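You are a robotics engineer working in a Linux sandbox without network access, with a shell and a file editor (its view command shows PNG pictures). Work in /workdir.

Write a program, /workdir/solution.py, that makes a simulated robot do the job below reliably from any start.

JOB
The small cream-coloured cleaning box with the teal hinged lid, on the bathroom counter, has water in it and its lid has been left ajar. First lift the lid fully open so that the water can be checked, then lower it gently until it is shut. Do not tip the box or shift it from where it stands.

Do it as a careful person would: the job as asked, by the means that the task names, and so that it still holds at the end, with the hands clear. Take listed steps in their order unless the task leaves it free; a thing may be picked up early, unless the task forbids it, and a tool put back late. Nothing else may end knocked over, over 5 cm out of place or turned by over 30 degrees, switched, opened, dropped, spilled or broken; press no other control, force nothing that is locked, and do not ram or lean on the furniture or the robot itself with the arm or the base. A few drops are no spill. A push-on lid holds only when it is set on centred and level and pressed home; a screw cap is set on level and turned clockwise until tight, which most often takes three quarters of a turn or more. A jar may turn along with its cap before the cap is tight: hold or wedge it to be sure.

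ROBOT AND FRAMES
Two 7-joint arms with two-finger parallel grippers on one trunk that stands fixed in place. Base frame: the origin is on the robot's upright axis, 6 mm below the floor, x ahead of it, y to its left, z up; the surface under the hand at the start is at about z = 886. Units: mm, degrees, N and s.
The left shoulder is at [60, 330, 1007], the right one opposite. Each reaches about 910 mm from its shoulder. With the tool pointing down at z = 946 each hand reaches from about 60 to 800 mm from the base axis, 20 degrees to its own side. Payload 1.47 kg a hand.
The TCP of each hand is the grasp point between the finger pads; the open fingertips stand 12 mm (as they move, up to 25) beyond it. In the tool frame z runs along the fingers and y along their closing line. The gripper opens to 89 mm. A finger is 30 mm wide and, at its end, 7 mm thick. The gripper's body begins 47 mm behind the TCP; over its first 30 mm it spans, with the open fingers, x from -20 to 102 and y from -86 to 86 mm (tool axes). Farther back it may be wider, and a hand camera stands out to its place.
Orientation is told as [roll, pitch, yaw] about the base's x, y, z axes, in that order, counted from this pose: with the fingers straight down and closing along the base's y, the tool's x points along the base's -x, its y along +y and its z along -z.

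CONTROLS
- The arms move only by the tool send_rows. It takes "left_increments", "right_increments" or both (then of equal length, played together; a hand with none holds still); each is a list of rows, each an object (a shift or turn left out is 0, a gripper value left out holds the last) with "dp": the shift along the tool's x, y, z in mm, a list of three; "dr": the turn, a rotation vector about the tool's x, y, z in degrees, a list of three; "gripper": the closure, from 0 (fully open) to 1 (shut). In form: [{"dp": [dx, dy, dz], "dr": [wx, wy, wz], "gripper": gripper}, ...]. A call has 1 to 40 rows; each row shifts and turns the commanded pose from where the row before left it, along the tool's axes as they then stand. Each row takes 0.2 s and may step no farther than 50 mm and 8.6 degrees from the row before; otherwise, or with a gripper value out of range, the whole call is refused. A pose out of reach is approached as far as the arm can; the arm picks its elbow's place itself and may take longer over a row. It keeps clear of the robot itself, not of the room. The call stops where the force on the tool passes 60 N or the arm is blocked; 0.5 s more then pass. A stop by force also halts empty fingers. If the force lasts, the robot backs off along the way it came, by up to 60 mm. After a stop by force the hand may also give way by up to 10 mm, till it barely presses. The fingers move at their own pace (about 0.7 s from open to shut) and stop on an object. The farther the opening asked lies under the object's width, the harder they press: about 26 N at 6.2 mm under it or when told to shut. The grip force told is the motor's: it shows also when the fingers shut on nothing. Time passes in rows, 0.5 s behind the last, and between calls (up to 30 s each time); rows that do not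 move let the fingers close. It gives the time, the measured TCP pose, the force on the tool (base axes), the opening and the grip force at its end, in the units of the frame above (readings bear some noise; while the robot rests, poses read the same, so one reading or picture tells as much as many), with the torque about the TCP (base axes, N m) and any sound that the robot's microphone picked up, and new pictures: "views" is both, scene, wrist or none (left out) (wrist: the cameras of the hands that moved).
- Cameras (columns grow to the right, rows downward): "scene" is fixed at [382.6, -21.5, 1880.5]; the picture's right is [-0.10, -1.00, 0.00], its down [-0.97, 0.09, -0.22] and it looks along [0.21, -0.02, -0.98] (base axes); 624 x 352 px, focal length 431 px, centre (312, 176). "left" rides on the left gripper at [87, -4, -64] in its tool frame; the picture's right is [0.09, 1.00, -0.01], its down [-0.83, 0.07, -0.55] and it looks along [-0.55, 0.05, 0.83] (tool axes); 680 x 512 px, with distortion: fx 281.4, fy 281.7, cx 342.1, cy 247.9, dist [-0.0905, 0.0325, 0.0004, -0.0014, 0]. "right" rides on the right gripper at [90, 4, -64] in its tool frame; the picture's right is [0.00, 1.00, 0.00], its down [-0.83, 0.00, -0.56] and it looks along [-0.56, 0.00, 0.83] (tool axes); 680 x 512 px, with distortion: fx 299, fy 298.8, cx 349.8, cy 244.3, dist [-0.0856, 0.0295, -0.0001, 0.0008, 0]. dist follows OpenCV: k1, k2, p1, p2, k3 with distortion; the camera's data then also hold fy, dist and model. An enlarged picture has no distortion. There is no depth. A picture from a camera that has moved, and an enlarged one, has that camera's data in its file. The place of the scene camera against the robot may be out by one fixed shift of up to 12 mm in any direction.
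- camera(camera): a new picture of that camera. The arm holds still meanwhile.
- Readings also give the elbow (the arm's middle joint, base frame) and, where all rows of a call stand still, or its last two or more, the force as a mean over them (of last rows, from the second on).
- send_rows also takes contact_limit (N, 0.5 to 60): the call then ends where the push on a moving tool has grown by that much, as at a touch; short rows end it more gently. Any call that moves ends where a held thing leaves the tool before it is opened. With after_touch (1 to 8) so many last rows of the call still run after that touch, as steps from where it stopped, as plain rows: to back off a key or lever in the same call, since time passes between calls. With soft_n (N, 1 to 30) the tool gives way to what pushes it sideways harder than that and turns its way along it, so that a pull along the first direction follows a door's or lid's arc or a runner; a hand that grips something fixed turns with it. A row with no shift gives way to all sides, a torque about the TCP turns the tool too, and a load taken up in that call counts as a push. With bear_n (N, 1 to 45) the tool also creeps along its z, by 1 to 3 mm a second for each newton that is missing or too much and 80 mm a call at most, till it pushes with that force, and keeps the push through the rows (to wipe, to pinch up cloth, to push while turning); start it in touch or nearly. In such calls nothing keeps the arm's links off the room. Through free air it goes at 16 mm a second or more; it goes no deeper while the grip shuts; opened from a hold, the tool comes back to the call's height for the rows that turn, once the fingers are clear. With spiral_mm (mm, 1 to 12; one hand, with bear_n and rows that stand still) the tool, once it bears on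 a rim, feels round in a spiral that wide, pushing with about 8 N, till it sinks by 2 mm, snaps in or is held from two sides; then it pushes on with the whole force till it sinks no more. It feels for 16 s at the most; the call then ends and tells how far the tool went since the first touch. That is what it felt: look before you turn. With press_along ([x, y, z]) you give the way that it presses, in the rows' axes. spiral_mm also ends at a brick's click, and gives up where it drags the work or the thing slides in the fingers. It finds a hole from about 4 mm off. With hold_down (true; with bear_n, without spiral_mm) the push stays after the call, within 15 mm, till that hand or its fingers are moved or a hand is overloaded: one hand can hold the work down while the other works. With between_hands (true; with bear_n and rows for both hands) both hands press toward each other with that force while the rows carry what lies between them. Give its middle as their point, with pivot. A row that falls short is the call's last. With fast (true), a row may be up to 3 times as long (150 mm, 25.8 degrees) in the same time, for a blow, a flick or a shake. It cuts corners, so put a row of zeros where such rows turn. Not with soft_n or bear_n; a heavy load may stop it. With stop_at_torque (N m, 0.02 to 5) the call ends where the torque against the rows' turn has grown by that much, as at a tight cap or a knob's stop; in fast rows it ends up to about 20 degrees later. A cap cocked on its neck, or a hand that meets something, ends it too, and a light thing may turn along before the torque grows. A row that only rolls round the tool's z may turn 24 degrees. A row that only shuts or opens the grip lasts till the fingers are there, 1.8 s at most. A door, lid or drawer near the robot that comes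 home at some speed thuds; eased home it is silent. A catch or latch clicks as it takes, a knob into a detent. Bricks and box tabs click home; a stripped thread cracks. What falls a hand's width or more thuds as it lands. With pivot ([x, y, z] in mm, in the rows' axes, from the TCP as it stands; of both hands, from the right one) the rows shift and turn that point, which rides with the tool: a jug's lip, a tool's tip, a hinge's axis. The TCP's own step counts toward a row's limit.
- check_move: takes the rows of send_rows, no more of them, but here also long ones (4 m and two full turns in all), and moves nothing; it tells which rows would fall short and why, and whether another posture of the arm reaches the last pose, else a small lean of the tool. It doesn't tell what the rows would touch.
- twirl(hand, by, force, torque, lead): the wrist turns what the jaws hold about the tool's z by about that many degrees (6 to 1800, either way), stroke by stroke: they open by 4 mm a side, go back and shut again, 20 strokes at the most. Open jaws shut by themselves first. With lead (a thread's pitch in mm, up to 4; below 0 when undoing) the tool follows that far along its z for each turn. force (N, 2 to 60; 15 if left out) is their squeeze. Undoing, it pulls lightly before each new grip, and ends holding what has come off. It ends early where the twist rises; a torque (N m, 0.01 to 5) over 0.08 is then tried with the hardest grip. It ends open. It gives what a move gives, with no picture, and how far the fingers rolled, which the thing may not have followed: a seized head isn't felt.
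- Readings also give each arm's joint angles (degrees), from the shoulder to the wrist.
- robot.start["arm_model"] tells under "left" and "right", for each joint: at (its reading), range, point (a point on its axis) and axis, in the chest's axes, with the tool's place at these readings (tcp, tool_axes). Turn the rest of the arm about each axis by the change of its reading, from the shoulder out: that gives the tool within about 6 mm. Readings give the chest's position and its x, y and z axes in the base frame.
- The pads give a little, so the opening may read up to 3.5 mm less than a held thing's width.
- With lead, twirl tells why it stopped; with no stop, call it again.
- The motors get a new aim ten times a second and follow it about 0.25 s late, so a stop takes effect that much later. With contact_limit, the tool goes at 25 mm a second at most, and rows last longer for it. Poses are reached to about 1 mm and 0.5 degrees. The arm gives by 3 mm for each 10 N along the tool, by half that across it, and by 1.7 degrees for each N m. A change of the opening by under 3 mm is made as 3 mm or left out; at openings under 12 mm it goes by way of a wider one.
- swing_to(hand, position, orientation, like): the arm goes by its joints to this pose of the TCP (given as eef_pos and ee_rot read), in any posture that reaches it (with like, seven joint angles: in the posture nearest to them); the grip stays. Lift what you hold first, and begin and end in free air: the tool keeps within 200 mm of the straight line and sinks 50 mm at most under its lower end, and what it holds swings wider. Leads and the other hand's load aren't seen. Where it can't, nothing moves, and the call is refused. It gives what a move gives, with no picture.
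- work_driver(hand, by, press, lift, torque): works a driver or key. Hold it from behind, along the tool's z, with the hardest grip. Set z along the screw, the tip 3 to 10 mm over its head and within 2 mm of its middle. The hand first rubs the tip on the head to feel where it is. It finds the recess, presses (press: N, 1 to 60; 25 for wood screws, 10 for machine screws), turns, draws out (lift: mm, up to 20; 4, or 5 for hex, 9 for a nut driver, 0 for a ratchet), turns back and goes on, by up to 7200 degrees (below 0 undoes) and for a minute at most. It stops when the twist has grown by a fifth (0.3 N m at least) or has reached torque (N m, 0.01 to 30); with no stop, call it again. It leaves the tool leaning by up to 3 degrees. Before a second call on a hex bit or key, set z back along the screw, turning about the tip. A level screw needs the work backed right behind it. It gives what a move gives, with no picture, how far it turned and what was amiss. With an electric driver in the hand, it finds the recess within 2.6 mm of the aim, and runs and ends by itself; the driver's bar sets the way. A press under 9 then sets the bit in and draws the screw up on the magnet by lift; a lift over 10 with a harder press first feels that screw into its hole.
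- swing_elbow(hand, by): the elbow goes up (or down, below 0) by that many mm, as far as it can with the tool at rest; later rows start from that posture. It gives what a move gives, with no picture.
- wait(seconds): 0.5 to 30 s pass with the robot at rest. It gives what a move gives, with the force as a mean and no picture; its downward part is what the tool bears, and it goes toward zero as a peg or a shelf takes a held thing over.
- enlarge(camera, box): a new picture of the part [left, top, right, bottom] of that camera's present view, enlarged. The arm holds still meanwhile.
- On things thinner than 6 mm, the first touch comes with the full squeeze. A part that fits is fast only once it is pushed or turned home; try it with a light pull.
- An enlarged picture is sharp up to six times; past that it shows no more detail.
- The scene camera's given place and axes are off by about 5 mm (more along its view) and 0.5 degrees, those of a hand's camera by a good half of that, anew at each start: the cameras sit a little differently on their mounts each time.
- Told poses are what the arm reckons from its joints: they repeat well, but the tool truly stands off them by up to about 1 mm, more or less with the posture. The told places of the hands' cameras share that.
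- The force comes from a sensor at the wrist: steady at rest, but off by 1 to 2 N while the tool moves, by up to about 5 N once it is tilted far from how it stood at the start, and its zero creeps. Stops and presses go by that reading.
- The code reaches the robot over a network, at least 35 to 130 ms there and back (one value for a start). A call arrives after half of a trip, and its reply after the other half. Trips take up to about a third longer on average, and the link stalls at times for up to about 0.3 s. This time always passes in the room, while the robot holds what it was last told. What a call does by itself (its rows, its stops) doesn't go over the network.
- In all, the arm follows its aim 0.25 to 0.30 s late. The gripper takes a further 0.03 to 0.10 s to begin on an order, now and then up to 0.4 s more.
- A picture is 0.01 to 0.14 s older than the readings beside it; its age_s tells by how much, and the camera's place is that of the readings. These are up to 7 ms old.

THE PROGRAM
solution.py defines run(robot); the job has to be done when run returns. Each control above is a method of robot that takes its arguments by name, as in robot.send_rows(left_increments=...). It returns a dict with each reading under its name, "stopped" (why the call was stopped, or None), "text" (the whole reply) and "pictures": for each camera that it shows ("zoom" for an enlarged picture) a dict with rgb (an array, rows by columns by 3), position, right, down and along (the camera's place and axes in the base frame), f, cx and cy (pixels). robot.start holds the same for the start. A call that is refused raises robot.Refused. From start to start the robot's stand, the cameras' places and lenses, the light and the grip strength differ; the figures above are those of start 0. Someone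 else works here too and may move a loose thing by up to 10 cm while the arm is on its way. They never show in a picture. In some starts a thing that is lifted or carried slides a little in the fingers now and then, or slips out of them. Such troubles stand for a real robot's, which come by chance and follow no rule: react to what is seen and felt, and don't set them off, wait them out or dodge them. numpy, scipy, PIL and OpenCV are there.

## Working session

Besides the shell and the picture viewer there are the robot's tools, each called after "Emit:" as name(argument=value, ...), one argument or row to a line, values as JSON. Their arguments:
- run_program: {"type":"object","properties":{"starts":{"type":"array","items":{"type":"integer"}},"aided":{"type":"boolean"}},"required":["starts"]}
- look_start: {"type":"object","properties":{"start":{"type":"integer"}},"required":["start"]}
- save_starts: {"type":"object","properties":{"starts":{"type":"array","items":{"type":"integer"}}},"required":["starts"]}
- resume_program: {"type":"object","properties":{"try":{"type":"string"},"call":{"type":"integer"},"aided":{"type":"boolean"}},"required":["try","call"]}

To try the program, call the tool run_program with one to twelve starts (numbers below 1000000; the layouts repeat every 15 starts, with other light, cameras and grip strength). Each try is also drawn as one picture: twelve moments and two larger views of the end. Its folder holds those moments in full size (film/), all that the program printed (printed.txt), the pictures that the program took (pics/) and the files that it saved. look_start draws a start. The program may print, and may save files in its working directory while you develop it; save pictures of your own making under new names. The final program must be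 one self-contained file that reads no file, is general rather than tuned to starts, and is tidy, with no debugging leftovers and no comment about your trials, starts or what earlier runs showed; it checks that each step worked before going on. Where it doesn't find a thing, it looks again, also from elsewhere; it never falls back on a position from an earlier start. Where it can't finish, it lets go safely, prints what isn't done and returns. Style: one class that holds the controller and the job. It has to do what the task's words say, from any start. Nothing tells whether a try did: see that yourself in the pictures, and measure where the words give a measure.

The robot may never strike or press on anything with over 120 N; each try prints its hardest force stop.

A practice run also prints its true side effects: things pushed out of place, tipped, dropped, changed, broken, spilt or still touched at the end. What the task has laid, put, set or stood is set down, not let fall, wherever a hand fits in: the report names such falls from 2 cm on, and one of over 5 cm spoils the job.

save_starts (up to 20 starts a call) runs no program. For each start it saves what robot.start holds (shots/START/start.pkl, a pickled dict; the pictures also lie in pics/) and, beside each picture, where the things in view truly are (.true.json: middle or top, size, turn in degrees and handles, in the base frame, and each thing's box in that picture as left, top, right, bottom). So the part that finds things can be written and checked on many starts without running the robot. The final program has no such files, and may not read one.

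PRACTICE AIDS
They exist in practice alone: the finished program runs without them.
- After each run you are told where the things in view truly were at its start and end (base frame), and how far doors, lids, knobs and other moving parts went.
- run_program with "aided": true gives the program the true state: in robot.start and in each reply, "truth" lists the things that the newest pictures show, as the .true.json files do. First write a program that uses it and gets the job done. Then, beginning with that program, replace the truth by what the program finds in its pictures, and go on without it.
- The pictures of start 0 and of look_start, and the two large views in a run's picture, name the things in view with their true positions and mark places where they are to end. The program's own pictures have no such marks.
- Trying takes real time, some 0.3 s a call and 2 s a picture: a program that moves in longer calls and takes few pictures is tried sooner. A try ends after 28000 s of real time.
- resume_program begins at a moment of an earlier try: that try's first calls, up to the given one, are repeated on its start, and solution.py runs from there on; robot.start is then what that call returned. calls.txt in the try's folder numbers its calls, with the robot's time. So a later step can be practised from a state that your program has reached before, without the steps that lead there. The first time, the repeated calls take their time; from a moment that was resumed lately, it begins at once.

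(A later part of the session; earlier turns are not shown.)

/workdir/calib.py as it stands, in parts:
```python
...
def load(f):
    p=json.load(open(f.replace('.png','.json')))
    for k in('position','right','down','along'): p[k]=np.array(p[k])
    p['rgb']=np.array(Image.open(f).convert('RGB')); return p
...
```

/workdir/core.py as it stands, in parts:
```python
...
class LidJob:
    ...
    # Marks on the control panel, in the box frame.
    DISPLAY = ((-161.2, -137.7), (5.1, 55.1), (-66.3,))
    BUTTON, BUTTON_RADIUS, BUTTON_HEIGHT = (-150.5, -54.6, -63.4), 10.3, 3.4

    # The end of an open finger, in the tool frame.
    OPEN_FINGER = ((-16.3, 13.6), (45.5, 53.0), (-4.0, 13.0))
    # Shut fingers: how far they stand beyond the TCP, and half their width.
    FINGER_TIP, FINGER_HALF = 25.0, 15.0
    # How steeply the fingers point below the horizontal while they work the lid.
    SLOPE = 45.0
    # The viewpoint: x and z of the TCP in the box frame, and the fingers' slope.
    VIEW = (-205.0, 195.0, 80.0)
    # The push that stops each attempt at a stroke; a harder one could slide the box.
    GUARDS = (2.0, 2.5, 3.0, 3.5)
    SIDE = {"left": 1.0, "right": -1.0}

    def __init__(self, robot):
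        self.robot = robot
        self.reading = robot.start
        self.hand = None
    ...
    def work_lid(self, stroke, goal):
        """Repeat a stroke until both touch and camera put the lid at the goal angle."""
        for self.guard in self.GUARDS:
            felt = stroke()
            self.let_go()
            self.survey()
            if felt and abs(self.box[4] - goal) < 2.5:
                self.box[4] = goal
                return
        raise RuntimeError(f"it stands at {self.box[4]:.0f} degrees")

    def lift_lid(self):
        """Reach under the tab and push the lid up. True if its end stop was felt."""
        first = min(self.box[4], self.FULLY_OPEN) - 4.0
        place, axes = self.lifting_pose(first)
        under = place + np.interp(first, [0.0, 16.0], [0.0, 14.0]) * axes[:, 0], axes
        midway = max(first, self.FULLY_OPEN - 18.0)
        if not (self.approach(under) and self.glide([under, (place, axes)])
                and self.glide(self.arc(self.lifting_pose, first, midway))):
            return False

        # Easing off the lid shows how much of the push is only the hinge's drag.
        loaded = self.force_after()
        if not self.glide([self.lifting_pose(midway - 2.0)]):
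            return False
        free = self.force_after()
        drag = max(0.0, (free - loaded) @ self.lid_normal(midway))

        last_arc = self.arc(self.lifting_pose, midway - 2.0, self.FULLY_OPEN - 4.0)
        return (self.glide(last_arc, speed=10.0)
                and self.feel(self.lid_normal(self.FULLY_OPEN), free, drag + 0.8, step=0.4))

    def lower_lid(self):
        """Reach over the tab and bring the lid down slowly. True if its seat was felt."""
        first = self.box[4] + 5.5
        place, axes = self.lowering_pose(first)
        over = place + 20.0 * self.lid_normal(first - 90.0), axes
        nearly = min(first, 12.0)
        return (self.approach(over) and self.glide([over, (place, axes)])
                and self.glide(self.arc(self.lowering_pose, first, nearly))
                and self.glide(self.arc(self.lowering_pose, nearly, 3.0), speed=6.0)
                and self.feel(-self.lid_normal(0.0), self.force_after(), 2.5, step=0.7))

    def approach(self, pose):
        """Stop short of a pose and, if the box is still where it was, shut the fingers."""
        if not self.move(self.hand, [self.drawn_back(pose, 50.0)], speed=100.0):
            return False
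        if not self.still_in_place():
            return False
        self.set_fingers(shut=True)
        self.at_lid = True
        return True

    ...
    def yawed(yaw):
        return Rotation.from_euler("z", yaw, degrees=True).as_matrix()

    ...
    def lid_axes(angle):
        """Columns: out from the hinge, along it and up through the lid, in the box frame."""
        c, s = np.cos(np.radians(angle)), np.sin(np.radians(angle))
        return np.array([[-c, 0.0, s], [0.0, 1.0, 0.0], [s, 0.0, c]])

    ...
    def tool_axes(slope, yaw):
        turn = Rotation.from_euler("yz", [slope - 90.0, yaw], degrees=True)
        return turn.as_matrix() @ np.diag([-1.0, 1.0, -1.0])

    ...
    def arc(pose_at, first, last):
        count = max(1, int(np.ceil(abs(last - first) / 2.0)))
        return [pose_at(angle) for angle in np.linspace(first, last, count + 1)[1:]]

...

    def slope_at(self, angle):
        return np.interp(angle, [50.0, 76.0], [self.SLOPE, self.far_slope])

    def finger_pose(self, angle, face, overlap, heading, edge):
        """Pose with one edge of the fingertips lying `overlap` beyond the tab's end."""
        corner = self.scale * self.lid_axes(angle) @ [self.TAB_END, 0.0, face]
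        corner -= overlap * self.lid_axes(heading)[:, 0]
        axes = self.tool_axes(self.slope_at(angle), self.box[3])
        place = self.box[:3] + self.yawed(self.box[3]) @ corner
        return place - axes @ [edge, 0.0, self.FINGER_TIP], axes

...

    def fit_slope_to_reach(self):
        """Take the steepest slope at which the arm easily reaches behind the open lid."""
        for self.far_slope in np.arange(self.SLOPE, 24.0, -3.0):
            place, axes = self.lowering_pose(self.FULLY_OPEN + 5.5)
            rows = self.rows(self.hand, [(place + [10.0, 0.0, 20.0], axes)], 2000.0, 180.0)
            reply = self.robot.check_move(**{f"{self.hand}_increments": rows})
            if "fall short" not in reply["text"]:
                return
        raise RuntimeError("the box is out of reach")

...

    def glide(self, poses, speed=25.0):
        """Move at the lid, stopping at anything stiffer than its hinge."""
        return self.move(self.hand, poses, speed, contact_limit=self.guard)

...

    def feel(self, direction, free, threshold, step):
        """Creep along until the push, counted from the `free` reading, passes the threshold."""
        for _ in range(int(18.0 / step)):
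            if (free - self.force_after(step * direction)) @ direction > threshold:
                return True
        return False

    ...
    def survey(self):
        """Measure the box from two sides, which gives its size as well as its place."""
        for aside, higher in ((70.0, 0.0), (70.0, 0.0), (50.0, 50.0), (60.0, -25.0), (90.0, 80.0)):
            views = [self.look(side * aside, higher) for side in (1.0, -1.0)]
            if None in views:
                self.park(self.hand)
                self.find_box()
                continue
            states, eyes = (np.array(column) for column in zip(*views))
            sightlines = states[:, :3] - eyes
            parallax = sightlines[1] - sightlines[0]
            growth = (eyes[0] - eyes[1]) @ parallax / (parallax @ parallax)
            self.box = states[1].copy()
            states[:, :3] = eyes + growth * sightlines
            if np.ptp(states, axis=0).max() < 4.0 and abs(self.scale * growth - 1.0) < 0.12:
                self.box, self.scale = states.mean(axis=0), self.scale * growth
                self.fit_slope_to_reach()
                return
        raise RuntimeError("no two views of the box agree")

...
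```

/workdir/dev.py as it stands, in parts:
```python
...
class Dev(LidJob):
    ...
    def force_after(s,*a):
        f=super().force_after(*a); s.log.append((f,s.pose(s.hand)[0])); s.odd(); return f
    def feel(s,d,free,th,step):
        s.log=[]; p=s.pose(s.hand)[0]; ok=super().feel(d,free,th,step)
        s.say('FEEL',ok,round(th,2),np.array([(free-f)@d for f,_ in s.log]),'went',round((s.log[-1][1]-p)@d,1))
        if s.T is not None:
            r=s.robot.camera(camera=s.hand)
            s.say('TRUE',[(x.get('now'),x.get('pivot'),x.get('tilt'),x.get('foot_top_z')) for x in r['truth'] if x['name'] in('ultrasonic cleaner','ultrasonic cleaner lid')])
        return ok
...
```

```bash
cd /workdir && paste <(grep ^R runs/015_start0/log.txt) <(grep ^R runs/015_start1/log.txt) | sort -k2,2 -s; grep -h FAILED runs/015_*/log.txt | head -5
```

```text
R 2.5/131 - -0.0 1.6 True 47.5 690.0	R 2.5/131 - 0.4 -0.2 False 25.8 727.0
R 2.5/131 - -0.0 0.9 False 32.2 690.0	R 2.5/131 - -0.0 -0.6 False 16.6 727.0
R 2.5/131 - -0.0 1.3 True 20.7 690.0	R 2.5/131 - -0.0 -0.3 False 9.5 727.0
R 2.5/131 - -0.0 1.2 True 12.5 690.0	R 2.5/131 - -0.0 -0.3 False -0.1 727.0
R 2.5/131 - -0.0 1.5 True 5.3 690.0	R 2.5/131 - -0.0 -0.6 False -10.4 727.0
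R 2.5/131 - -0.0 1.4 True -1.1 690.0	R 2.5/131 - -0.0 -0.8 False -89.8 727.0
R 2.5/131 - -0.0 1.5 True -8.4 690.0	R 2.5/131 - -0.0 -0.2 False -102.0 727.0
R 4/131 - -0.0 1.4 True 51.9 690.0	R 4/131 - -0.0 0.5 True 29.4 720.0
R 4/131 - -0.0 1.2 True 35.7 690.0	R 4/131 - -0.0 0.1 False 18.8 727.0
R 4/131 - -0.0 1.5 True 23.5 690.0	R 4/131 - -0.0 -0.3 False 10.9 727.0
R 4/131 - -0.0 0.9 True 14.5 690.0	R 4/131 - -0.0 -0.3 False 4.9 727.0
R 4/131 - -0.0 1.4 True 7.3 690.0	R 4/131 - -0.0 -0.6 False -6.7 727.0
R 4/131 - -0.0 1.3 True 0.8 690.0	R 4/131 - -0.0 -0.7 False -23.1 727.0
R 4/131 - -0.0 1.3 True -5.7 690.0	R 4/131 - -0.0 -0.2 False -96.1 727.0
R 5/109 THUD -0.0 1.5 True 42.1 690.0	R 5/109 - -0.0 0.7 True 22.9 727.0
R 5/109 THUD -0.0 1.6 True 27.9 690.0	R 5/109 - -0.0 0.1 True 14.0 727.0
R 5/109 - -0.0 1.6 True 17.8 690.0	R 5/109 - -0.0 0.1 True 7.3 727.0
R 5/109 - -0.0 1.5 True 9.9 690.0	R 5/109 - -0.0 0.1 True -0.8 727.0
R 5/109 - -0.0 1.8 True 3.2 690.0	R 5/109 - -0.0 -0.1 True -13.1 727.0
R 5/109 - -0.0 1.2 True -2.9 690.0	R 5/109 - -0.0 0.0 True -101.7 727.0
R 5/109 THUD -0.0 0.9 True -13.8 690.0	R 5/109 - -0.0 0.0 True -106.6 727.0
R 5/131 - -0.0 1.3 True 56.9 690.0	R 5/131 THUD -0.0 0.3 True 32.4 717.0
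R 5/131 - -0.0 1.4 True 39.1 690.0	R 5/131 - -0.0 0.1 True 20.3 727.0
R 5/131 THUD -0.0 1.3 True 26.0 690.0	R 5/131 - -0.0 -0.2 False 12.5 727.0
R 5/131 - -0.0 1.3 True 16.7 690.0	R 5/131 - -0.0 -0.4 False 6.6 727.0
R 5/131 - -0.0 1.5 True 9.0 690.0	R 5/131 - -0.0 -0.4 False -1.8 727.0
R 5/131 THUD -0.0 1.7 True 2.5 690.0	R 5/131 - -0.0 -0.6 False -18.1 727.0
R 5/131 THUD -0.0 1.4 True -3.8 690.0	R 5/131 - -0.0 -0.5 False -95.1 727.0
```

```bash
cd /workdir && python3 - <<'EOF'
s=open('core.py').read()
def between(a,b,new):
    global s
    i=s.index(a); k=s.index(b,i); s=s[:i]+new+s[k:]
def rep(a,b):
    global s
    assert s.count(a)==1,(a,s.count(a)); s=s.replace(a,b)
rep("VIEW = (-205.0, 195.0, 80.0)","VIEW = (-190.0, 210.0, 68.0)")
rep('''    # How steeply the fingers point below the horizontal while they work the lid.
    SLOPE = 45.0
''','''    # How steeply the fingers point below the horizontal to steer the lid, and to seat it.
    SLOPE, SEATING_SLOPE = 45.0, 60.0
''')
rep('''            felt = stroke()
''','''            self.fit_slope_to_reach()
            felt = stroke()
''')
rep('''self.scale * growth
                self.fit_slope_to_reach()
''','''self.scale * growth
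''')
rep("abs(self.box[4] - goal) < 2.5","abs(self.box[4] - goal) < 2.0")
rep("drag + 0.8, step=0.4))","drag + 0.8))")
between('        nearly = min(first, 12.0)','    def approach(','''        nearly = min(first, 12.0)
        # The steep lid bears on its hinge like a strut, which is no push on the box's side.
        if not (self.approach(over) and self.glide([over, (place, axes)])
                and self.glide(self.arc(self.lowering_pose, first, nearly), slack=2.5)
                and self.glide(self.arc(self.lowering_pose, nearly, 4.0), speed=10.0)):
            return False
        place, axes = self.lowering_pose(0.0)
        self.glide([(place - [0.0, 0.0, 9.0], axes)], speed=2.5)
        return bool(self.reading["stopped"])

''')
between('    def slope_at(','    def fit_slope_to_reach(','''    def finger_pose(self, angle, face, overlap, heading, slope, edge):
        """Pose with one edge of the fingertips lying `overlap` beyond the tab's end."""
        corner = self.scale * self.lid_axes(angle) @ [self.TAB_END, 0.0, face]
        corner -= overlap * self.lid_axes(heading)[:, 0]
        axes = self.tool_axes(slope, self.box[3])
        place = self.box[:3] + self.yawed(self.box[3]) @ corner
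        return place - axes @ [edge, 0.0, self.FINGER_TIP], axes

    def lifting_pose(self, angle):
        """The tab rides on the fingers until the lid is steeper; then their tips push it."""
        overlap = np.interp(angle, [5.0, 19.0], [9.0, 25.0])
        slope = np.interp(angle, [50.0, 76.0], [self.SLOPE, self.far_slope])
        return self.finger_pose(angle, self.UNDERSIDE, overlap, max(angle, slope), slope,
                                -self.FINGER_HALF)

    def lowering_pose(self, angle):
        """The fingers draw the tab along until the lid is flatter; then their tips press it.

        While the lid is steep they slide outward over the tab, so that they cannot wedge.
        They finish at the tab's very end, where they turn the lid most slowly.
        """
        overlap = np.interp(angle, [12.0, 34.0, 78.0, 104.0], [5.0, 15.0, 15.0, 23.0])
        slope = np.interp(angle, [12.0, 44.0, 76.0], [self.SEATING_SLOPE, self.SLOPE, self.far_slope])
        return self.finger_pose(angle, self.TOPSIDE, overlap, min(angle, slope), slope,
                                self.FINGER_HALF)

''')
rep("first = self.box[4] + 5.5","first = self.box[4] + 5.0")
rep("self.FULLY_OPEN + 5.5","self.FULLY_OPEN + 5.0")
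rep("def glide(self, poses, speed=25.0):","def glide(self, poses, speed=25.0, slack=0.0):")
rep("contact_limit=self.guard)","contact_limit=self.guard + slack)")
rep("def feel(self, direction, free, threshold, step):","def feel(self, direction, free, threshold):")
rep('''        for _ in range(int(18.0 / step)):
            if (free - self.force_after(step * direction))''','''        for _ in range(28):
            if (free - self.force_after(0.6 * direction))''')
rep("((70.0, 0.0), (70.0, 0.0), (50.0, 50.0), (60.0, -25.0), (90.0, 80.0))","((65.0, 0.0), (65.0, 0.0), (50.0, 50.0), (60.0, -25.0), (80.0, 80.0))")
open('core.py','w').write(s)
EOF
cat core.py dev.py > solution.py; python3 -c "import solution"
cat > sumlog.sh <<'EOF'
for d in runs/$1_start*; do echo "== $d"; grep -v "^  mv\|^  fing\|^sight\|^TRUE" $d/log.txt | sed 's/stopped in row \([0-9]*\).*tool got/stop\1/' | grep -v "^TEXT.*stopped in row" | cut -c1-170; echo "q: $(grep ^sight $d/log.txt | cut -d' ' -f3 | tr '\n' ' ')"; done
EOF
```

```text
(no output)
```

Emit:
run_program(
  starts=[1,3,5,6,9,11],
  aided=true,
)

```text
start 1: the program crashed; ended at 33 s after 18 calls; force stops 0; side effects: none; picture: runs/016_start1/film.png
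truly, at the start (base frame, mm): ultrasonic cleaner lid middle [659.0, 5.0, 1010.0], turned to 25.0 degrees (shut 0.0, open 98.0); dental retainer middle [474.0, 136.0, 879.0], turned -43.0 degrees; spectacles middle [487.0, -8.0, 895.0], turned -81.0 degrees; ultraviolet steriliser start button middle [593.0, 223.0, 906.0], slid to -0.0 (shut 0.0, open 3.0); toothbrush middle [475.0, 327.0, 882.0], turned -62.0 degrees; ultrasonic cleaner start button middle [565.0, -46.0, 921.0], slid to -0.0 (shut 0.0, open 3.0); toothbrush middle [548.0, 319.0, 882.0], turned -90.0 degrees; ultrasonic cleaner middle [629.0, 6.0, 926.0], turned -92.0 degrees
truly, at the end (base frame, mm): ultrasonic cleaner lid middle [719.0, 2.0, 1047.0], turned to 94.3 degrees (shut 0.0, open 98.0); face wash bottle middle [818.0, 46.0, 1167.0], turned -92.0 degrees; ultrasonic cleaner plug middle [759.0, -139.0, 1029.0], turned -92.0 degrees; face wash bottle flip lid middle [818.0, 46.0, 1240.0], turned to -0.0 degrees (shut 0.0, open 150.0); ultraviolet steriliser plug middle [771.0, 170.0, 1029.0], turned -92.0 degrees; ultrasonic cleaner middle [629.0, 6.0, 926.0], turned -92.0 degrees; styling gel tube middle [807.0, -175.0, 1177.0], turned -120.0 degrees; ultrasonic cleaner start button middle [566.0, -46.0, 921.0], slid to -0.0 (shut 0.0, open 3.0); cotton buds jar middle [864.0, 146.0, 1141.0], turned -126.0 degrees; deodorant can middle [877.0, -126.0, 1163.0], turned -98.0 degrees; heat guard spray middle [907.0, -60.0, 1167.0], turned -52.0 degrees; ultrasonic cleaner cord middle [724.0, -134.0, 917.0]; cotton buds jar lid middle [864.0, 146.0, 1181.0], turned -126.0 degrees; ultraviolet steriliser cord middle [734.0, 168.0, 916.0]; deodorant can cap middle [877.0, -126.0, 1219.0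], turned -98.0 degrees; spectacles middle [487.0, -8.0, 895.0], turned -81.0 degrees
truly, parts that move: ultrasonic cleaner lid turns from 0 (shut) to 98 (open) degrees: 25 at the start, 25 to 94.3 on the way, 94.3 at the end; ultraviolet steriliser start button slides from 0 (shut) to 3 (open) mm: -0 at the start, -0 to -0 on the way, -0 at the end; ultrasonic cleaner start button slides from 0 (shut) to 3 (open) mm: -0 at the start, -0 to -0 on the way, -0 at the end; face wash bottle flip lid turns from 0 (shut) to 150 (open) degrees: -0 at the start, -0 to -0 on the way, -0 at the end; facial steamer switch slides from 0 (shut) to 12 (open) mm: 0 at the start, 0 to 0 on the way, 0 at the end; steriliser lid turns from 0 (shut) to 100 (open) degrees: -0 at the start, -0 to -0 on the way, -0 at the end; heat guard spray pump slides from 0 (shut) to 6 (open) mm: -0 at the start, -0 to -0 on the way, -0 at the end
Traceback (most recent call last):
  File "solution.py", line 543, in run
    d=Dev(robot); d.truth(robot.start); d.run()
                                        ~~~~~^^
  File "solution.py", line 58, in run
    self.work_lid(self.lift_lid, self.FULLY_OPEN)
    ~~~~~~~~~~~~~^^^^^^^^^^^^^^^^^^^^^^^^^^^^^^^^
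  File "solution.py", line 76, in work_lid
    felt = stroke()
  File "solution.py", line 103, in lift_lid
    and self.feel(self.lid_normal(self.FULLY_OPEN), free, drag + 0.8))
        ~~~~~~~~~^^^^^^^^^^^^^^^^^^^^^^^^^^^^^^^^^^^^^^^^^^^^^^^^^^^^
TypeError: Dev.feel() missing 1 required positional argument: 'step'

start 3: the program crashed; ended at 35 s after 20 calls; force stops 0; side effects: the hand isn't clear of sonic bath lid; picture: runs/016_start3/film.png
truly, at the start (base frame, mm): ultrasonic cleaner lid middle [707.0, -11.0, 1024.0], turned to 25.0 degrees (shut 0.0, open 98.0); spectacles middle [518.0, -30.0, 909.0], turned -54.0 degrees; hand cream tube middle [533.0, 161.0, 971.0], turned 179.0 degrees; ultrasonic cleaner start button middle [617.0, -67.0, 935.0], slid to -0.0 (shut 0.0, open 3.0); silver bangle middle [577.0, -168.0, 892.0], turned 1.0 degrees; tablet middle [548.0, -288.0, 894.0], turned -139.0 degrees; tablet middle [570.0, -275.0, 894.0], turned -31.0 degrees; pill dish middle [564.0, -286.0, 894.0], turned -31.0 degrees; tablet middle [570.0, -299.0, 894.0], turned 77.0 degrees; facial steamer switch middle [639.0, -286.0, 933.0], slid to 0.0 (shut 0.0, open 12.0)
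truly, at the end (base frame, mm): ultrasonic cleaner lid middle [768.0, -10.0, 1062.0], turned to 95.2 degrees (shut 0.0, open 98.0); face wash bottle middle [888.0, 46.0, 1180.0], turned -95.0 degrees; ultrasonic cleaner plug middle [815.0, -149.0, 1043.0], turned -89.0 degrees; ultraviolet steriliser plug middle [809.0, 161.0, 1043.0], turned -89.0 degrees; ultrasonic cleaner middle [677.0, -11.0, 941.0], turned -89.0 degrees; heat guard spray middle [934.0, -17.0, 1189.0], turned -138.0 degrees; face wash bottle flip lid middle [888.0, 46.0, 1250.0], turned to -0.0 degrees (shut 0.0, open 150.0); styling gel tube middle [867.0, -168.0, 1183.0], turned -125.0 degrees; cotton buds jar middle [892.0, 135.0, 1155.0], turned -146.0 degrees; ultrasonic cleaner start button middle [617.0, -67.0, 935.0], slid to -0.0 (shut 0.0, open 3.0); cotton buds jar lid middle [892.0, 135.0, 1195.0], turned -146.0 degrees; deodorant can middle [934.0, -125.0, 1177.0], turned -104.0 degrees; ultrasonic cleaner cord middle [780.0, -145.0, 931.0]; ultraviolet steriliser cord middle [772.0, 157.0, 930.0]; deodorant can cap middle [934.0, -125.0, 1233.0], turned -104.0 degrees; heat guard spray pump middle [934.0, -17.0, 1291.0], slid to -0.0 (shut 0.0, open 6.0)
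truly, parts that move: ultrasonic cleaner lid turns from 0 (shut) to 98 (open) degrees: 25 at the start, 25 to 95.2 on the way, 95.2 at the end; ultrasonic cleaner start button slides from 0 (shut) to 3 (open) mm: -0 at the start, -0 to -0 on the way, -0 at the end; facial steamer switch slides from 0 (shut) to 12 (open) mm: 0 at the start, 0 to 0 on the way, 0 at the end; face wash bottle flip lid turns from 0 (shut) to 150 (open) degrees: -0 at the start, -0 to -0 on the way, -0 at the end; ultraviolet steriliser start button slides from 0 (shut) to 3 (open) mm: -0 at the start, -0 to -0 on the way, -0 at the end; heat guard spray pump slides from 0 (shut) to 6 (open) mm: -0 at the start, -0 to -0 on the way, -0 at the end
Traceback (most recent call last):
  File "solution.py", line 543, in run
    d=Dev(robot); d.truth(robot.start); d.run()
                                        ~~~~~^^
  File "solution.py", line 58, in run
    self.work_lid(self.lift_lid, self.FULLY_OPEN)
    ~~~~~~~~~~~~~^^^^^^^^^^^^^^^^^^^^^^^^^^^^^^^^
  File "solution.py", line 76, in work_lid
    felt = stroke()
  File "solution.py", line 103, in lift_lid
    and self.feel(self.lid_normal(self.FULLY_OPEN), free, drag + 0.8))
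        ~~~~~~~~~^^^^^^^^^^^^^^^^^^^^^^^^^^^^^^^^^^^^^^^^^^^^^^^^^^^^
TypeError: Dev.feel() missing 1 required positional argument: 'step'

start 5: the program crashed; ended at 32 s after 18 calls; force stops 0; side effects: none; picture: runs/016_start5/film.png
truly, at the start (base frame, mm): ultrasonic cleaner lid middle [646.0, -60.0, 1022.0], turned to 25.0 degrees (shut 0.0, open 98.0); ultrasonic cleaner start button middle [550.0, -108.0, 933.0], slid to -0.0 (shut 0.0, open 3.0); silver bangle middle [489.0, -198.0, 890.0], turned 0.0 degrees; spectacles middle [483.0, -58.0, 907.0], turned -84.0 degrees; tablet middle [460.0, -329.0, 893.0], turned -23.0 degrees; tablet middle [439.0, -346.0, 893.0], turned -131.0 degrees; pill dish middle [455.0, -341.0, 892.0], turned -23.0 degrees; facial steamer switch middle [551.0, -328.0, 931.0], slid to 0.0 (shut 0.0, open 12.0); tablet middle [463.0, -354.0, 893.0], turned 85.0 degrees; dental retainer middle [463.0, 66.0, 891.0], turned -13.0 degrees; facial steamer middle [606.0, -318.0, 972.0], turned -94.0 degrees; ultrasonic cleaner plug middle [740.0, -208.0, 1041.0], turned -94.0 degrees; ultrasonic cleaner middle [616.0, -58.0, 939.0], turned -94.0 degrees
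truly, at the end (base frame, mm): ultrasonic cleaner lid middle [705.0, -65.0, 1060.0], turned to 93.5 degrees (shut 0.0, open 98.0); ultrasonic cleaner plug middle [740.0, -208.0, 1041.0], turned -94.0 degrees; heat guard spray middle [853.0, -124.0, 1183.0], turned -140.0 degrees; ultraviolet steriliser plug middle [764.0, 101.0, 1041.0], turned -94.0 degrees; ultrasonic cleaner middle [616.0, -58.0, 939.0], turned -94.0 degrees; face wash bottle middle [865.0, -18.0, 1181.0], turned -62.0 degrees; cotton buds jar middle [851.0, 76.0, 1153.0], turned -75.0 degrees; ultrasonic cleaner start button middle [550.0, -108.0, 933.0], slid to -0.0 (shut 0.0, open 3.0); deodorant can middle [850.0, -204.0, 1175.0], turned -114.0 degrees; ultrasonic cleaner cord middle [706.0, -201.0, 929.0]; cotton buds jar lid middle [851.0, 76.0, 1194.0], turned -75.0 degrees; deodorant can cap middle [850.0, -204.0, 1232.0], turned -114.0 degrees; ultraviolet steriliser cord middle [727.0, 100.0, 928.0]; styling gel tube middle [814.0, -286.0, 1189.0], turned -89.0 degrees; spectacles middle [483.0, -58.0, 907.0], turned -84.0 degrees; ultraviolet steriliser start button middle [589.0, 160.0, 918.0], slid to -0.0 (shut 0.0, open 3.0)
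truly, parts that move: ultrasonic cleaner lid turns from 0 (shut) to 98 (open) degrees: 25 at the start, 25 to 93.5 on the way, 93.5 at the end; ultrasonic cleaner start button slides from 0 (shut) to 3 (open) mm: -0 at the start, -0 to -0 on the way, -0 at the end; facial steamer switch slides from 0 (shut) to 12 (open) mm: 0 at the start, 0 to 0 on the way, 0 at the end; heat guard spray pump slides from 0 (shut) to 6 (open) mm: -0 at the start, -0 to -0 on the way, -0 at the end; ultraviolet steriliser start button slides from 0 (shut) to 3 (open) mm: -0 at the start, -0 to -0 on the way, -0 at the end; face wash bottle flip lid turns from 0 (shut) to 150 (open) degrees: -0 at the start, -0 to -0 on the way, -0 at the end; steriliser lid turns from 0 (shut) to 100 (open) degrees: -0 at the start, -0 to -0 on the way, -0 at the end
Traceback (most recent call last):
  File "solution.py", line 543, in run
    d=Dev(robot); d.truth(robot.start); d.run()
                                        ~~~~~^^
  File "solution.py", line 58, in run
    self.work_lid(self.lift_lid, self.FULLY_OPEN)
    ~~~~~~~~~~~~~^^^^^^^^^^^^^^^^^^^^^^^^^^^^^^^^
  File "solution.py", line 76, in work_lid
    felt = stroke()
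  File "solution.py", line 103, in lift_lid
    and self.feel(self.lid_normal(self.FULLY_OPEN), free, drag + 0.8))
        ~~~~~~~~~^^^^^^^^^^^^^^^^^^^^^^^^^^^^^^^^^^^^^^^^^^^^^^^^^^^^
TypeError: Dev.feel() missing 1 required positional argument: 'step'

start 6: the program crashed; ended at 34 s after 18 calls; force stops 0; side effects: the hand isn't clear of sonic bath lid; picture: runs/016_start6/film.png
truly, at the start (base frame, mm): ultrasonic cleaner lid middle [703.0, 89.0, 1021.0], turned to 25.0 degrees (shut 0.0, open 98.0); dental retainer middle [499.0, 174.0, 890.0], turned 29.0 degrees; spectacles middle [506.0, 35.0, 906.0], turned -65.0 degrees; toothbrush middle [473.0, 381.0, 894.0], turned -67.0 degrees
truly, at the end (base frame, mm): ultrasonic cleaner lid middle [764.0, 94.0, 1059.0], turned to 95.9 degrees (shut 0.0, open 98.0); ultrasonic cleaner plug middle [820.0, -41.0, 1041.0], turned -85.0 degrees; ultraviolet steriliser plug middle [792.0, 267.0, 1041.0], turned -85.0 degrees; ultrasonic cleaner middle [673.0, 86.0, 938.0], turned -85.0 degrees; face wash bottle middle [922.0, 152.0, 1177.0], turned -141.0 degrees; heat guard spray middle [947.0, 80.0, 1188.0], turned -99.0 degrees; ultrasonic cleaner start button middle [617.0, 26.0, 933.0], slid to -0.0 (shut 0.0, open 3.0); deodorant can middle [933.0, -23.0, 1175.0], turned -134.0 degrees; ultrasonic cleaner cord middle [785.0, -40.0, 929.0]; face wash bottle flip lid middle [922.0, 152.0, 1248.0], turned to -0.0 degrees (shut 0.0, open 150.0); cotton buds jar middle [896.0, 263.0, 1153.0], turned -141.0 degrees; cotton buds jar lid middle [896.0, 263.0, 1193.0], turned -141.0 degrees; ultraviolet steriliser cord middle [755.0, 261.0, 927.0]; deodorant can cap middle [933.0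, -23.0, 1231.0], turned -134.0 degrees; styling gel tube middle [929.0, -120.0, 1191.0], turned -122.0 degrees; ultraviolet steriliser start button middle [609.0, 296.0, 918.0], slid to -0.0 (shut 0.0, open 3.0)
truly, parts that move: ultrasonic cleaner lid turns from 0 (shut) to 98 (open) degrees: 25 at the start, 25 to 95.9 on the way, 95.9 at the end; ultrasonic cleaner start button slides from 0 (shut) to 3 (open) mm: -0 at the start, -0 to -0 on the way, -0 at the end; ultraviolet steriliser start button slides from 0 (shut) to 3 (open) mm: -0 at the start, -0 to -0 on the way, -0 at the end; steriliser lid turns from 0 (shut) to 100 (open) degrees: -0 at the start, -0 to -0 on the way, -0 at the end; face wash bottle flip lid turns from 0 (shut) to 150 (open) degrees: -0 at the start, -0 to -0 on the way, -0 at the end; heat guard spray pump slides from 0 (shut) to 6 (open) mm: -0 at the start, -0 to -0 on the way, -0 at the end; facial steamer switch slides from 0 (shut) to 12 (open) mm: 0 at the start, 0 to 0 on the way, 0 at the end
Traceback (most recent call last):
  File "solution.py", line 543, in run
    d=Dev(robot); d.truth(robot.start); d.run()
                                        ~~~~~^^
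  File "solution.py", line 58, in run
    self.work_lid(self.lift_lid, self.FULLY_OPEN)
    ~~~~~~~~~~~~~^^^^^^^^^^^^^^^^^^^^^^^^^^^^^^^^
  File "solution.py", line 76, in work_lid
    felt = stroke()
  File "solution.py", line 103, in lift_lid
    and self.feel(self.lid_normal(self.FULLY_OPEN), free, drag + 0.8))
        ~~~~~~~~~^^^^^^^^^^^^^^^^^^^^^^^^^^^^^^^^^^^^^^^^^^^^^^^^^^^^
TypeError: Dev.feel() missing 1 required positional argument: 'step'

start 9: the program crashed; ended at 32 s after 18 calls; force stops 0; side effects: none; picture: runs/016_start9/film.png
truly, at the start (base frame, mm): ultrasonic cleaner lid middle [632.0, 44.0, 1013.0], turned to 25.0 degrees (shut 0.0, open 98.0); silver bangle middle [466.0, -120.0, 881.0], turned -43.0 degrees; ultrasonic cleaner start button middle [541.0, -12.0, 924.0], slid to -0.0 (shut 0.0, open 3.0); spectacles middle [464.0, 18.0, 898.0], turned -74.0 degrees; facial steamer switch middle [563.0, -231.0, 922.0], slid to 0.0 (shut 0.0, open 12.0); tablet middle [507.0, -263.0, 883.0], turned 17.0 degrees; pill dish middle [511.0, -276.0, 883.0], turned 17.0 degrees; tablet middle [502.0, -289.0, 883.0], turned -91.0 degrees; tablet middle [525.0, -280.0, 883.0], turned 125.0 degrees; ultrasonic cleaner plug middle [739.0, -94.0, 1032.0], turned -89.0 degrees; facial steamer middle [616.0, -216.0, 963.0], turned -89.0 degrees; rinsing cup middle [503.0, -378.0, 915.0], turned -6.0 degrees; dental retainer middle [472.0, 181.0, 882.0], turned -8.0 degrees; ultrasonic cleaner middle [602.0, 44.0, 930.0], turned -89.0 degrees; styling gel tube middle [810.0, -142.0, 1175.0], turned -127.0 degrees; toothbrush middle [426.0, 300.0, 886.0], turned -120.0 degrees
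truly, at the end (base frame, mm): ultrasonic cleaner lid middle [692.0, 45.0, 1051.0], turned to 94.5 degrees (shut 0.0, open 98.0); face wash bottle middle [789.0, 46.0, 1178.0], turned -119.0 degrees; ultrasonic cleaner plug middle [739.0, -94.0, 1032.0], turned -89.0 degrees; face wash bottle flip lid middle [789.0, 46.0, 1257.0], turned to -0.0 degrees (shut 0.0, open 150.0); heat guard spray middle [848.0, 6.0, 1174.0], turned -111.0 degrees; ultraviolet steriliser plug middle [735.0, 216.0, 1032.0], turned -89.0 degrees; ultrasonic cleaner middle [602.0, 44.0, 930.0], turned -89.0 degrees; deodorant can middle [839.0, -63.0, 1166.0], turned -128.0 degrees; cotton buds jar middle [814.0, 195.0, 1144.0], turned -134.0 degrees; cotton buds jar lid middle [814.0, 195.0, 1185.0], turned -134.0 degrees; ultrasonic cleaner start button middle [541.0, -12.0, 924.0], slid to -0.0 (shut 0.0, open 3.0); ultrasonic cleaner cord middle [705.0, -90.0, 920.0]; deodorant can cap middle [839.0, -63.0, 1223.0], turned -128.0 degrees; styling gel tube middle [810.0, -142.0, 1175.0], turned -127.0 degrees; heat guard spray pump middle [848.0, 6.0, 1268.0], slid to -0.0 (shut 0.0, open 6.0); ultraviolet steriliser cord middle [697.0, 212.0, 919.0]
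truly, parts that move: ultrasonic cleaner lid turns from 0 (shut) to 98 (open) degrees: 25 at the start, 25 to 94.5 on the way, 94.5 at the end; ultrasonic cleaner start button slides from 0 (shut) to 3 (open) mm: -0 at the start, -0 to -0 on the way, -0 at the end; facial steamer switch slides from 0 (shut) to 12 (open) mm: 0 at the start, 0 to 0 on the way, 0 at the end; face wash bottle flip lid turns from 0 (shut) to 150 (open) degrees: -0 at the start, -0 to -0 on the way, -0 at the end; ultraviolet steriliser start button slides from 0 (shut) to 3 (open) mm: -0 at the start, -0 to -0 on the way, -0 at the end; heat guard spray pump slides from 0 (shut) to 6 (open) mm: -0 at the start, -0 to -0 on the way, -0 at the end; steriliser lid turns from 0 (shut) to 100 (open) degrees: -0 at the start, -0 to -0 on the way, -0 at the end
Traceback (most recent call last):
  File "solution.py", line 543, in run
    d=Dev(robot); d.truth(robot.start); d.run()
                                        ~~~~~^^
  File "solution.py", line 58, in run
    self.work_lid(self.lift_lid, self.FULLY_OPEN)
    ~~~~~~~~~~~~~^^^^^^^^^^^^^^^^^^^^^^^^^^^^^^^^
  File "solution.py", line 76, in work_lid
    felt = stroke()
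  File "solution.py", line 103, in lift_lid
    and self.feel(self.lid_normal(self.FULLY_OPEN), free, drag + 0.8))
        ~~~~~~~~~^^^^^^^^^^^^^^^^^^^^^^^^^^^^^^^^^^^^^^^^^^^^^^^^^^^^
TypeError: Dev.feel() missing 1 required positional argument: 'step'

start 11: the program crashed; ended at 52 s after 32 calls; force stops 0; side effects: none; picture: runs/016_start11/film.png
truly, at the start (base frame, mm): ultrasonic cleaner lid middle [642.0, 129.0, 1015.0], turned to 25.0 degrees (shut 0.0, open 98.0); spectacles middle [455.0, 92.0, 900.0], turned -51.0 degrees; silver bangle middle [506.0, -59.0, 883.0], turned 2.0 degrees; tablet middle [502.0, -167.0, 885.0], turned -136.0 degrees; tablet middle [522.0, -153.0, 885.0], turned -28.0 degrees; dental retainer middle [463.0, 249.0, 884.0], turned -51.0 degrees; pill dish middle [516.0, -164.0, 885.0], turned -28.0 degrees; tablet middle [522.0, -176.0, 885.0], turned 80.0 degrees; ultrasonic cleaner start button middle [558.0, 63.0, 926.0], slid to -0.0 (shut 0.0, open 3.0); facial steamer switch middle [602.0, -152.0, 924.0], slid to 0.0 (shut 0.0, open 12.0)
truly, at the end (base frame, mm): ultrasonic cleaner lid middle [703.0, 136.0, 1053.0], turned to 95.0 degrees (shut 0.0, open 98.0); heat guard spray middle [810.0, 62.0, 1173.0], turned -50.0 degrees; ultrasonic cleaner plug middle [764.0, 2.0, 1034.0], turned -83.0 degrees; ultraviolet steriliser plug middle [726.0, 310.0, 1034.0], turned -83.0 degrees; ultrasonic cleaner middle [613.0, 125.0, 932.0], turned -83.0 degrees; face wash bottle middle [866.0, 206.0, 1178.0], turned -78.0 degrees; cotton buds jar middle [815.0, 293.0, 1146.0], turned -32.0 degrees; heat guard spray pump middle [810.0, 62.0, 1264.0], slid to -0.0 (shut 0.0, open 6.0);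 cotton buds jar lid middle [815.0, 293.0, 1187.0], turned -32.0 degrees; ultrasonic cleaner start button middle [558.0, 63.0, 927.0], slid to -0.0 (shut 0.0, open 3.0); deodorant can middle [883.0, 37.0, 1168.0], turned -120.0 degrees; ultrasonic cleaner cord middle [729.0, 2.0, 922.0]; face wash bottle flip lid middle [866.0, 206.0, 1255.0], turned to -0.0 degrees (shut 0.0, open 150.0); ultraviolet steriliser cord middle [690.0, 302.0, 921.0]; deodorant can cap middle [883.0, 37.0, 1225.0], turned -120.0 degrees; styling gel tube middle [899.0, -58.0, 1176.0], turned -131.0 degrees
truly, parts that move: ultrasonic cleaner lid turns from 0 (shut) to 98 (open) degrees: 25 at the start, 25 to 95 on the way, 95 at the end; ultrasonic cleaner start button slides from 0 (shut) to 3 (open) mm: -0 at the start, -0 to -0 on the way, -0 at the end; facial steamer switch slides from 0 (shut) to 12 (open) mm: 0 at the start, 0 to 0 on the way, 0 at the end; heat guard spray pump slides from 0 (shut) to 6 (open) mm: -0 at the start, -0 to -0 on the way, -0 at the end; ultraviolet steriliser start button slides from 0 (shut) to 3 (open) mm: -0 at the start, -0 to -0 on the way, -0 at the end; steriliser lid turns from 0 (shut) to 100 (open) degrees: -0 at the start, -0 to -0 on the way, -0 at the end; face wash bottle flip lid turns from 0 (shut) to 150 (open) degrees: -0 at the start, -0 to -0 on the way, -0 at the end
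Traceback (most recent call last):
  File "solution.py", line 543, in run
    d=Dev(robot); d.truth(robot.start); d.run()
                                        ~~~~~^^
  File "solution.py", line 58, in run
    self.work_lid(self.lift_lid, self.FULLY_OPEN)
    ~~~~~~~~~~~~~^^^^^^^^^^^^^^^^^^^^^^^^^^^^^^^^
  File "solution.py", line 76, in work_lid
    felt = stroke()
  File "solution.py", line 103, in lift_lid
    and self.feel(self.lid_normal(self.FULLY_OPEN), free, drag + 0.8))
        ~~~~~~~~~^^^^^^^^^^^^^^^^^^^^^^^^^^^^^^^^^^^^^^^^^^^^^^^^^^^^
TypeError: Dev.feel() missing 1 required positional argument: 'step'
```

```bash
cd /workdir && bash sumlog.sh 016
```

```text
== runs/016_start1
SURVEY [ 0.4 -0.1 -1.9  0.1  0.3] scale 1.0055 slope 45.0 right 9.8
INPLACE True [1.5 0.  0.6] [24. 39. 81. 96.]
q: 0.78 0.87 0.84 
== runs/016_start11
SURVEY [ 0.6  0.6  0.6  0.1 -0.4] scale 1.0033 slope 45.0 left 10.0
INPLACE True [-0.6  0.3 -0.3] [ 30.  46.  80. 100.]
MOVE FAILED stop4 [-81.9  -9.  -72.5] [84.7, -12.0, -53.5, 127.0, -64.6, 37.8, -98.6] [-0.3, 0.2, 0.0]
SURVEY [ 1.8  0.4 -0.4 -0.1 -0.5] scale 1.0106 slope 45.0 left 28.8
INPLACE True [-0.6  0.1  0.9] [35. 47. 92. 91.]
q: 0.81 0.94 0.91 0.88 0.87 
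== runs/016_start3
SURVEY [ 3.1 -0.9 -0.2  0.2 -0.4] scale 1.0101 slope 45.0 right 10.1
INPLACE True [-0.7  1.1  0.3] [26. 48. 85. 88.]
q: 0.91 0.91 0.92 
== runs/016_start5
SURVEY [-0.8  0.5  0.4  0.3  0.3] scale 0.9999 slope 45.0 right 9.1
INPLACE True [ 1.7 -0.2 -1. ] [25. 48. 95. 88.]
q: 0.95 0.92 0.88 
== runs/016_start6
SURVEY [ 4.3  0.  -2.8  0.1 -0.2] scale 1.0146 slope 45.0 left 9.8
INPLACE True [-0.3  0.3  2.1] [21. 44. 87. 89.]
q: 0.94 0.89 0.88 
== runs/016_start9
SURVEY [ 0.9  0.9  1.3  0.4 -0.1] scale 1.0035 slope 45.0 left 9.2
INPLACE True [-0.1  0.4 -0.5] [34. 50. 92. 93.]
q: 0.93 0.93 0.93 
```

```bash
cd /workdir && sed -i 's/def feel(s,d,free,th,step)/def feel(s,d,free,th)/; s/super().feel(d,free,th,step)/super().feel(d,free,th)/' dev.py; grep -v fing runs/016_start11/log.txt | sed -n 8,24p | cut -c1-170
python3 - <<'EOF'
import json,numpy as np,glob
rows=[]
for s in range(40):
    T={}
    for f in glob.glob(f'/workdir/shots/{s}/pics/*.true.json'):
        for x in json.load(open(f))['things']: T[x['name']]=x
    l=T['ultrasonic cleaner lid']; H=np.array(l['pivot']); a=np.arctan2(-l['axis'][0],l['axis'][1]); R=np.array([[np.cos(a),np.sin(a)],[-np.sin(a),np.cos(a)]])
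    for n,x in T.items():
        m=x.get('middle') or x.get('top')
        if m and m[2]-H[2]>110:
            p=R@(np.array(m[:2])-H[:2])
            if abs(p[1])<60 and p[0]<125: rows.append((round(p[0]),round(p[1]),s,n,x.get('size')))
for r in sorted(rows)[:14]: print(r)
EOF
```

```text
  mv 12.9 [-0.7  0.5 -0.5] [84.6, -22.9, -44.9, 132.1, -68.6, 49.4, -94.6] [88.9, 413.1, 1291.1] [-0.3, 0.0, 0.0]
INPLACE True [-0.6  0.3 -0.3] [ 30.  46.  80. 100.]
  mv 18.6 [ 0.3 -0.3 -0.2] [85.1, -11.4, -53.9, 127.8, -64.9, 37.3, -97.6] [100.0, 361.0, 1300.0] [-0.3, 0.1, 0.0]
MOVE FAILED stopped in row 4 (left hand): the force on the tool changed by as much as was asked; the commanded pose now lies on the row's line, as far along as the tool g
TEXT 20.1 0 [ 566.7  120.3 1033. ] [-0.3, 0.2, 0.0] stopped in row 4 (left hand): the force on the tool changed by as much as was asked; the c
  mv 22.1 [-0.7  0.5 -0.6] [83.2, -21.5, -44.6, 128.6, -65.3, 49.1, -98.9] [88.0, 406.0, 1293.1] [-0.3, 0.1, 0.0]
  mv 24.1 [ 0.7 -1.2  0.1] [89.9, -24.2, -48.2, 98.0, -34.0, 83.3, -131.7] [99.0, 418.1, 1289.1] [-0.2, -0.3, 0.0]
sight 4 0.88 [699.7 135.6 991.2   6.9  26. ] err [-0.3  0.6  1.2  0.  -0.4]
  mv 28.0 [ 0.6 -0.  -1. ] [95.1, 5.3, -61.0, 81.6, -10.3, 79.7, -137.4] [101.2, 274.0, 1295.9] [0.0, -0.3, -0.2]
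sight 5 0.87 [699.7 134.7 991.3   6.7  25.8] err [-0.3 -0.3  1.3 -0.2 -0.6]
SURVEY [ 1.8  0.4 -0.4 -0.1 -0.5] scale 1.0106 slope 45.0 left 28.8
  mv 31.6 [-0.1 -0.7  0.2] [87.5, -24.0, -47.1, 131.5, -69.4, 50.6, -94.6] [95.1, 418.1, 1288.9] [-0.2, 0.3, -0.1]
INPLACE True [-0.6  0.1  0.9] [35. 47. 92. 91.]
  mv 37.4 [ 0.9 -0.3 -0.1] [88.7, -12.4, -57.1, 127.5, -66.4, 38.3, -97.1] [103.0, 366.2, 1298.8] [-0.5, 0.1, 0.0]
  mv 44.0 [0.2 0.5 0.6] [89.5, 5.7, -68.6, 109.0, -29.8, 32.1, -130.0] [109.1, 281.9, 1296.9] [-1.5, 0.1, -0.5]
  mv 46.4 [-0.  -0.2 -0.3] [90.7, 4.4, -69.0, 109.7, -32.4, 32.5, -128.0] [108.9, 288.1, 1298.0] [-0.2, 0.3, 0.0]
  mv 51.8 [-0.4  0.1 -0.3] [79.5, 12.6, -62.6, 104.5, -17.4, 30.1, -139.5] [122.1, 252.0, 1288.2] [-1.1, -0.7, 0.1]
```

```bash
cd /workdir && for d in runs/009_*; do echo $d $(sed -n 7,8p $d/log.txt | grep -o "F \[[^]]*\]"); done; for d in runs/016_*; do echo $d $(grep "^  mv" $d/log.txt | tail -3 | grep -o "\[[^]]*\]$"); done; python3 - <<'EOF'
import json
T=json.load(open('/workdir/shots/11/pics/000_scene.true.json'))['things']
for x in T:
    if x['name'] in('ultrasonic cleaner lid','face wash bottle','ultrasonic cleaner'): print(x)
EOF
```

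```text
runs/009_start1 F [0.1, 0.0, 0.0] F [0.2, 0.0, -0.3]
runs/009_start11 F [-0.9, -0.3, 0.0] F [-0.3, -0.2, -0.3]
runs/009_start14 F [0.0, 0.1, 0.3] F [0.3, 0.3, 0.2]
runs/009_start15 F [0.2, -0.3, -0.5] F [0.3, -0.5, -0.5]
runs/009_start19 F [-0.9, -0.1, -0.6] F [0.2, 0.4, -0.2]
runs/009_start3 F [0.0, 0.1, 0.5] F [0.3, -0.2, 0.3]
runs/009_start5 F [-2.3, 1.7, 2.3] F [-2.0, 1.5, 1.6]
runs/009_start6 F [-0.7, -0.2, -0.3] F [-0.3, -0.2, 0.0]
runs/009_start7 F [0.3, -1.7, 0.4] F [0.5, -1.3, 0.4]
runs/009_start9 F [-0.3, 0.2, 0.2] F [-0.4, -0.4, -0.4]
runs/016_start1 [-0.2, 0.1, 0.0] [0.1, 0.0, -0.1] [-0.3, 0.0, -0.1]
runs/016_start11 [-1.5, 0.1, -0.5] [-0.2, 0.3, 0.0] [-1.1, -0.7, 0.1]
runs/016_start3 [-0.4, -0.1, 0.3] [-0.1, -0.1, 0.5] [-0.1, 0.0, 0.5]
runs/016_start5 [-2.6, 1.3, 2.0] [-1.9, 1.5, 2.1] [-2.3, 1.6, 2.4]
runs/016_start6 [-0.7, -0.1, -0.2] [-0.5, -0.1, -0.1] [-0.9, 0.0, -0.3]
runs/016_start9 [-0.4, 0.4, -0.1] [0.3, 0.3, -0.1] [-0.5, 0.4, 0.1]
{'name': 'ultrasonic cleaner lid', 'centre': [642.0, 129.0, 1015.0], 'handles': [[581.0, 121.0, 1044.0]], 'moves': 'turns', 'axis': [-0.12, 0.99, 0.0], 'pivot': [700.0, 135.0, 990.0], 'now': 25.0, 'shut_open': [0.0, 98.0], 'box': [206, 220, 317, 352]}
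```

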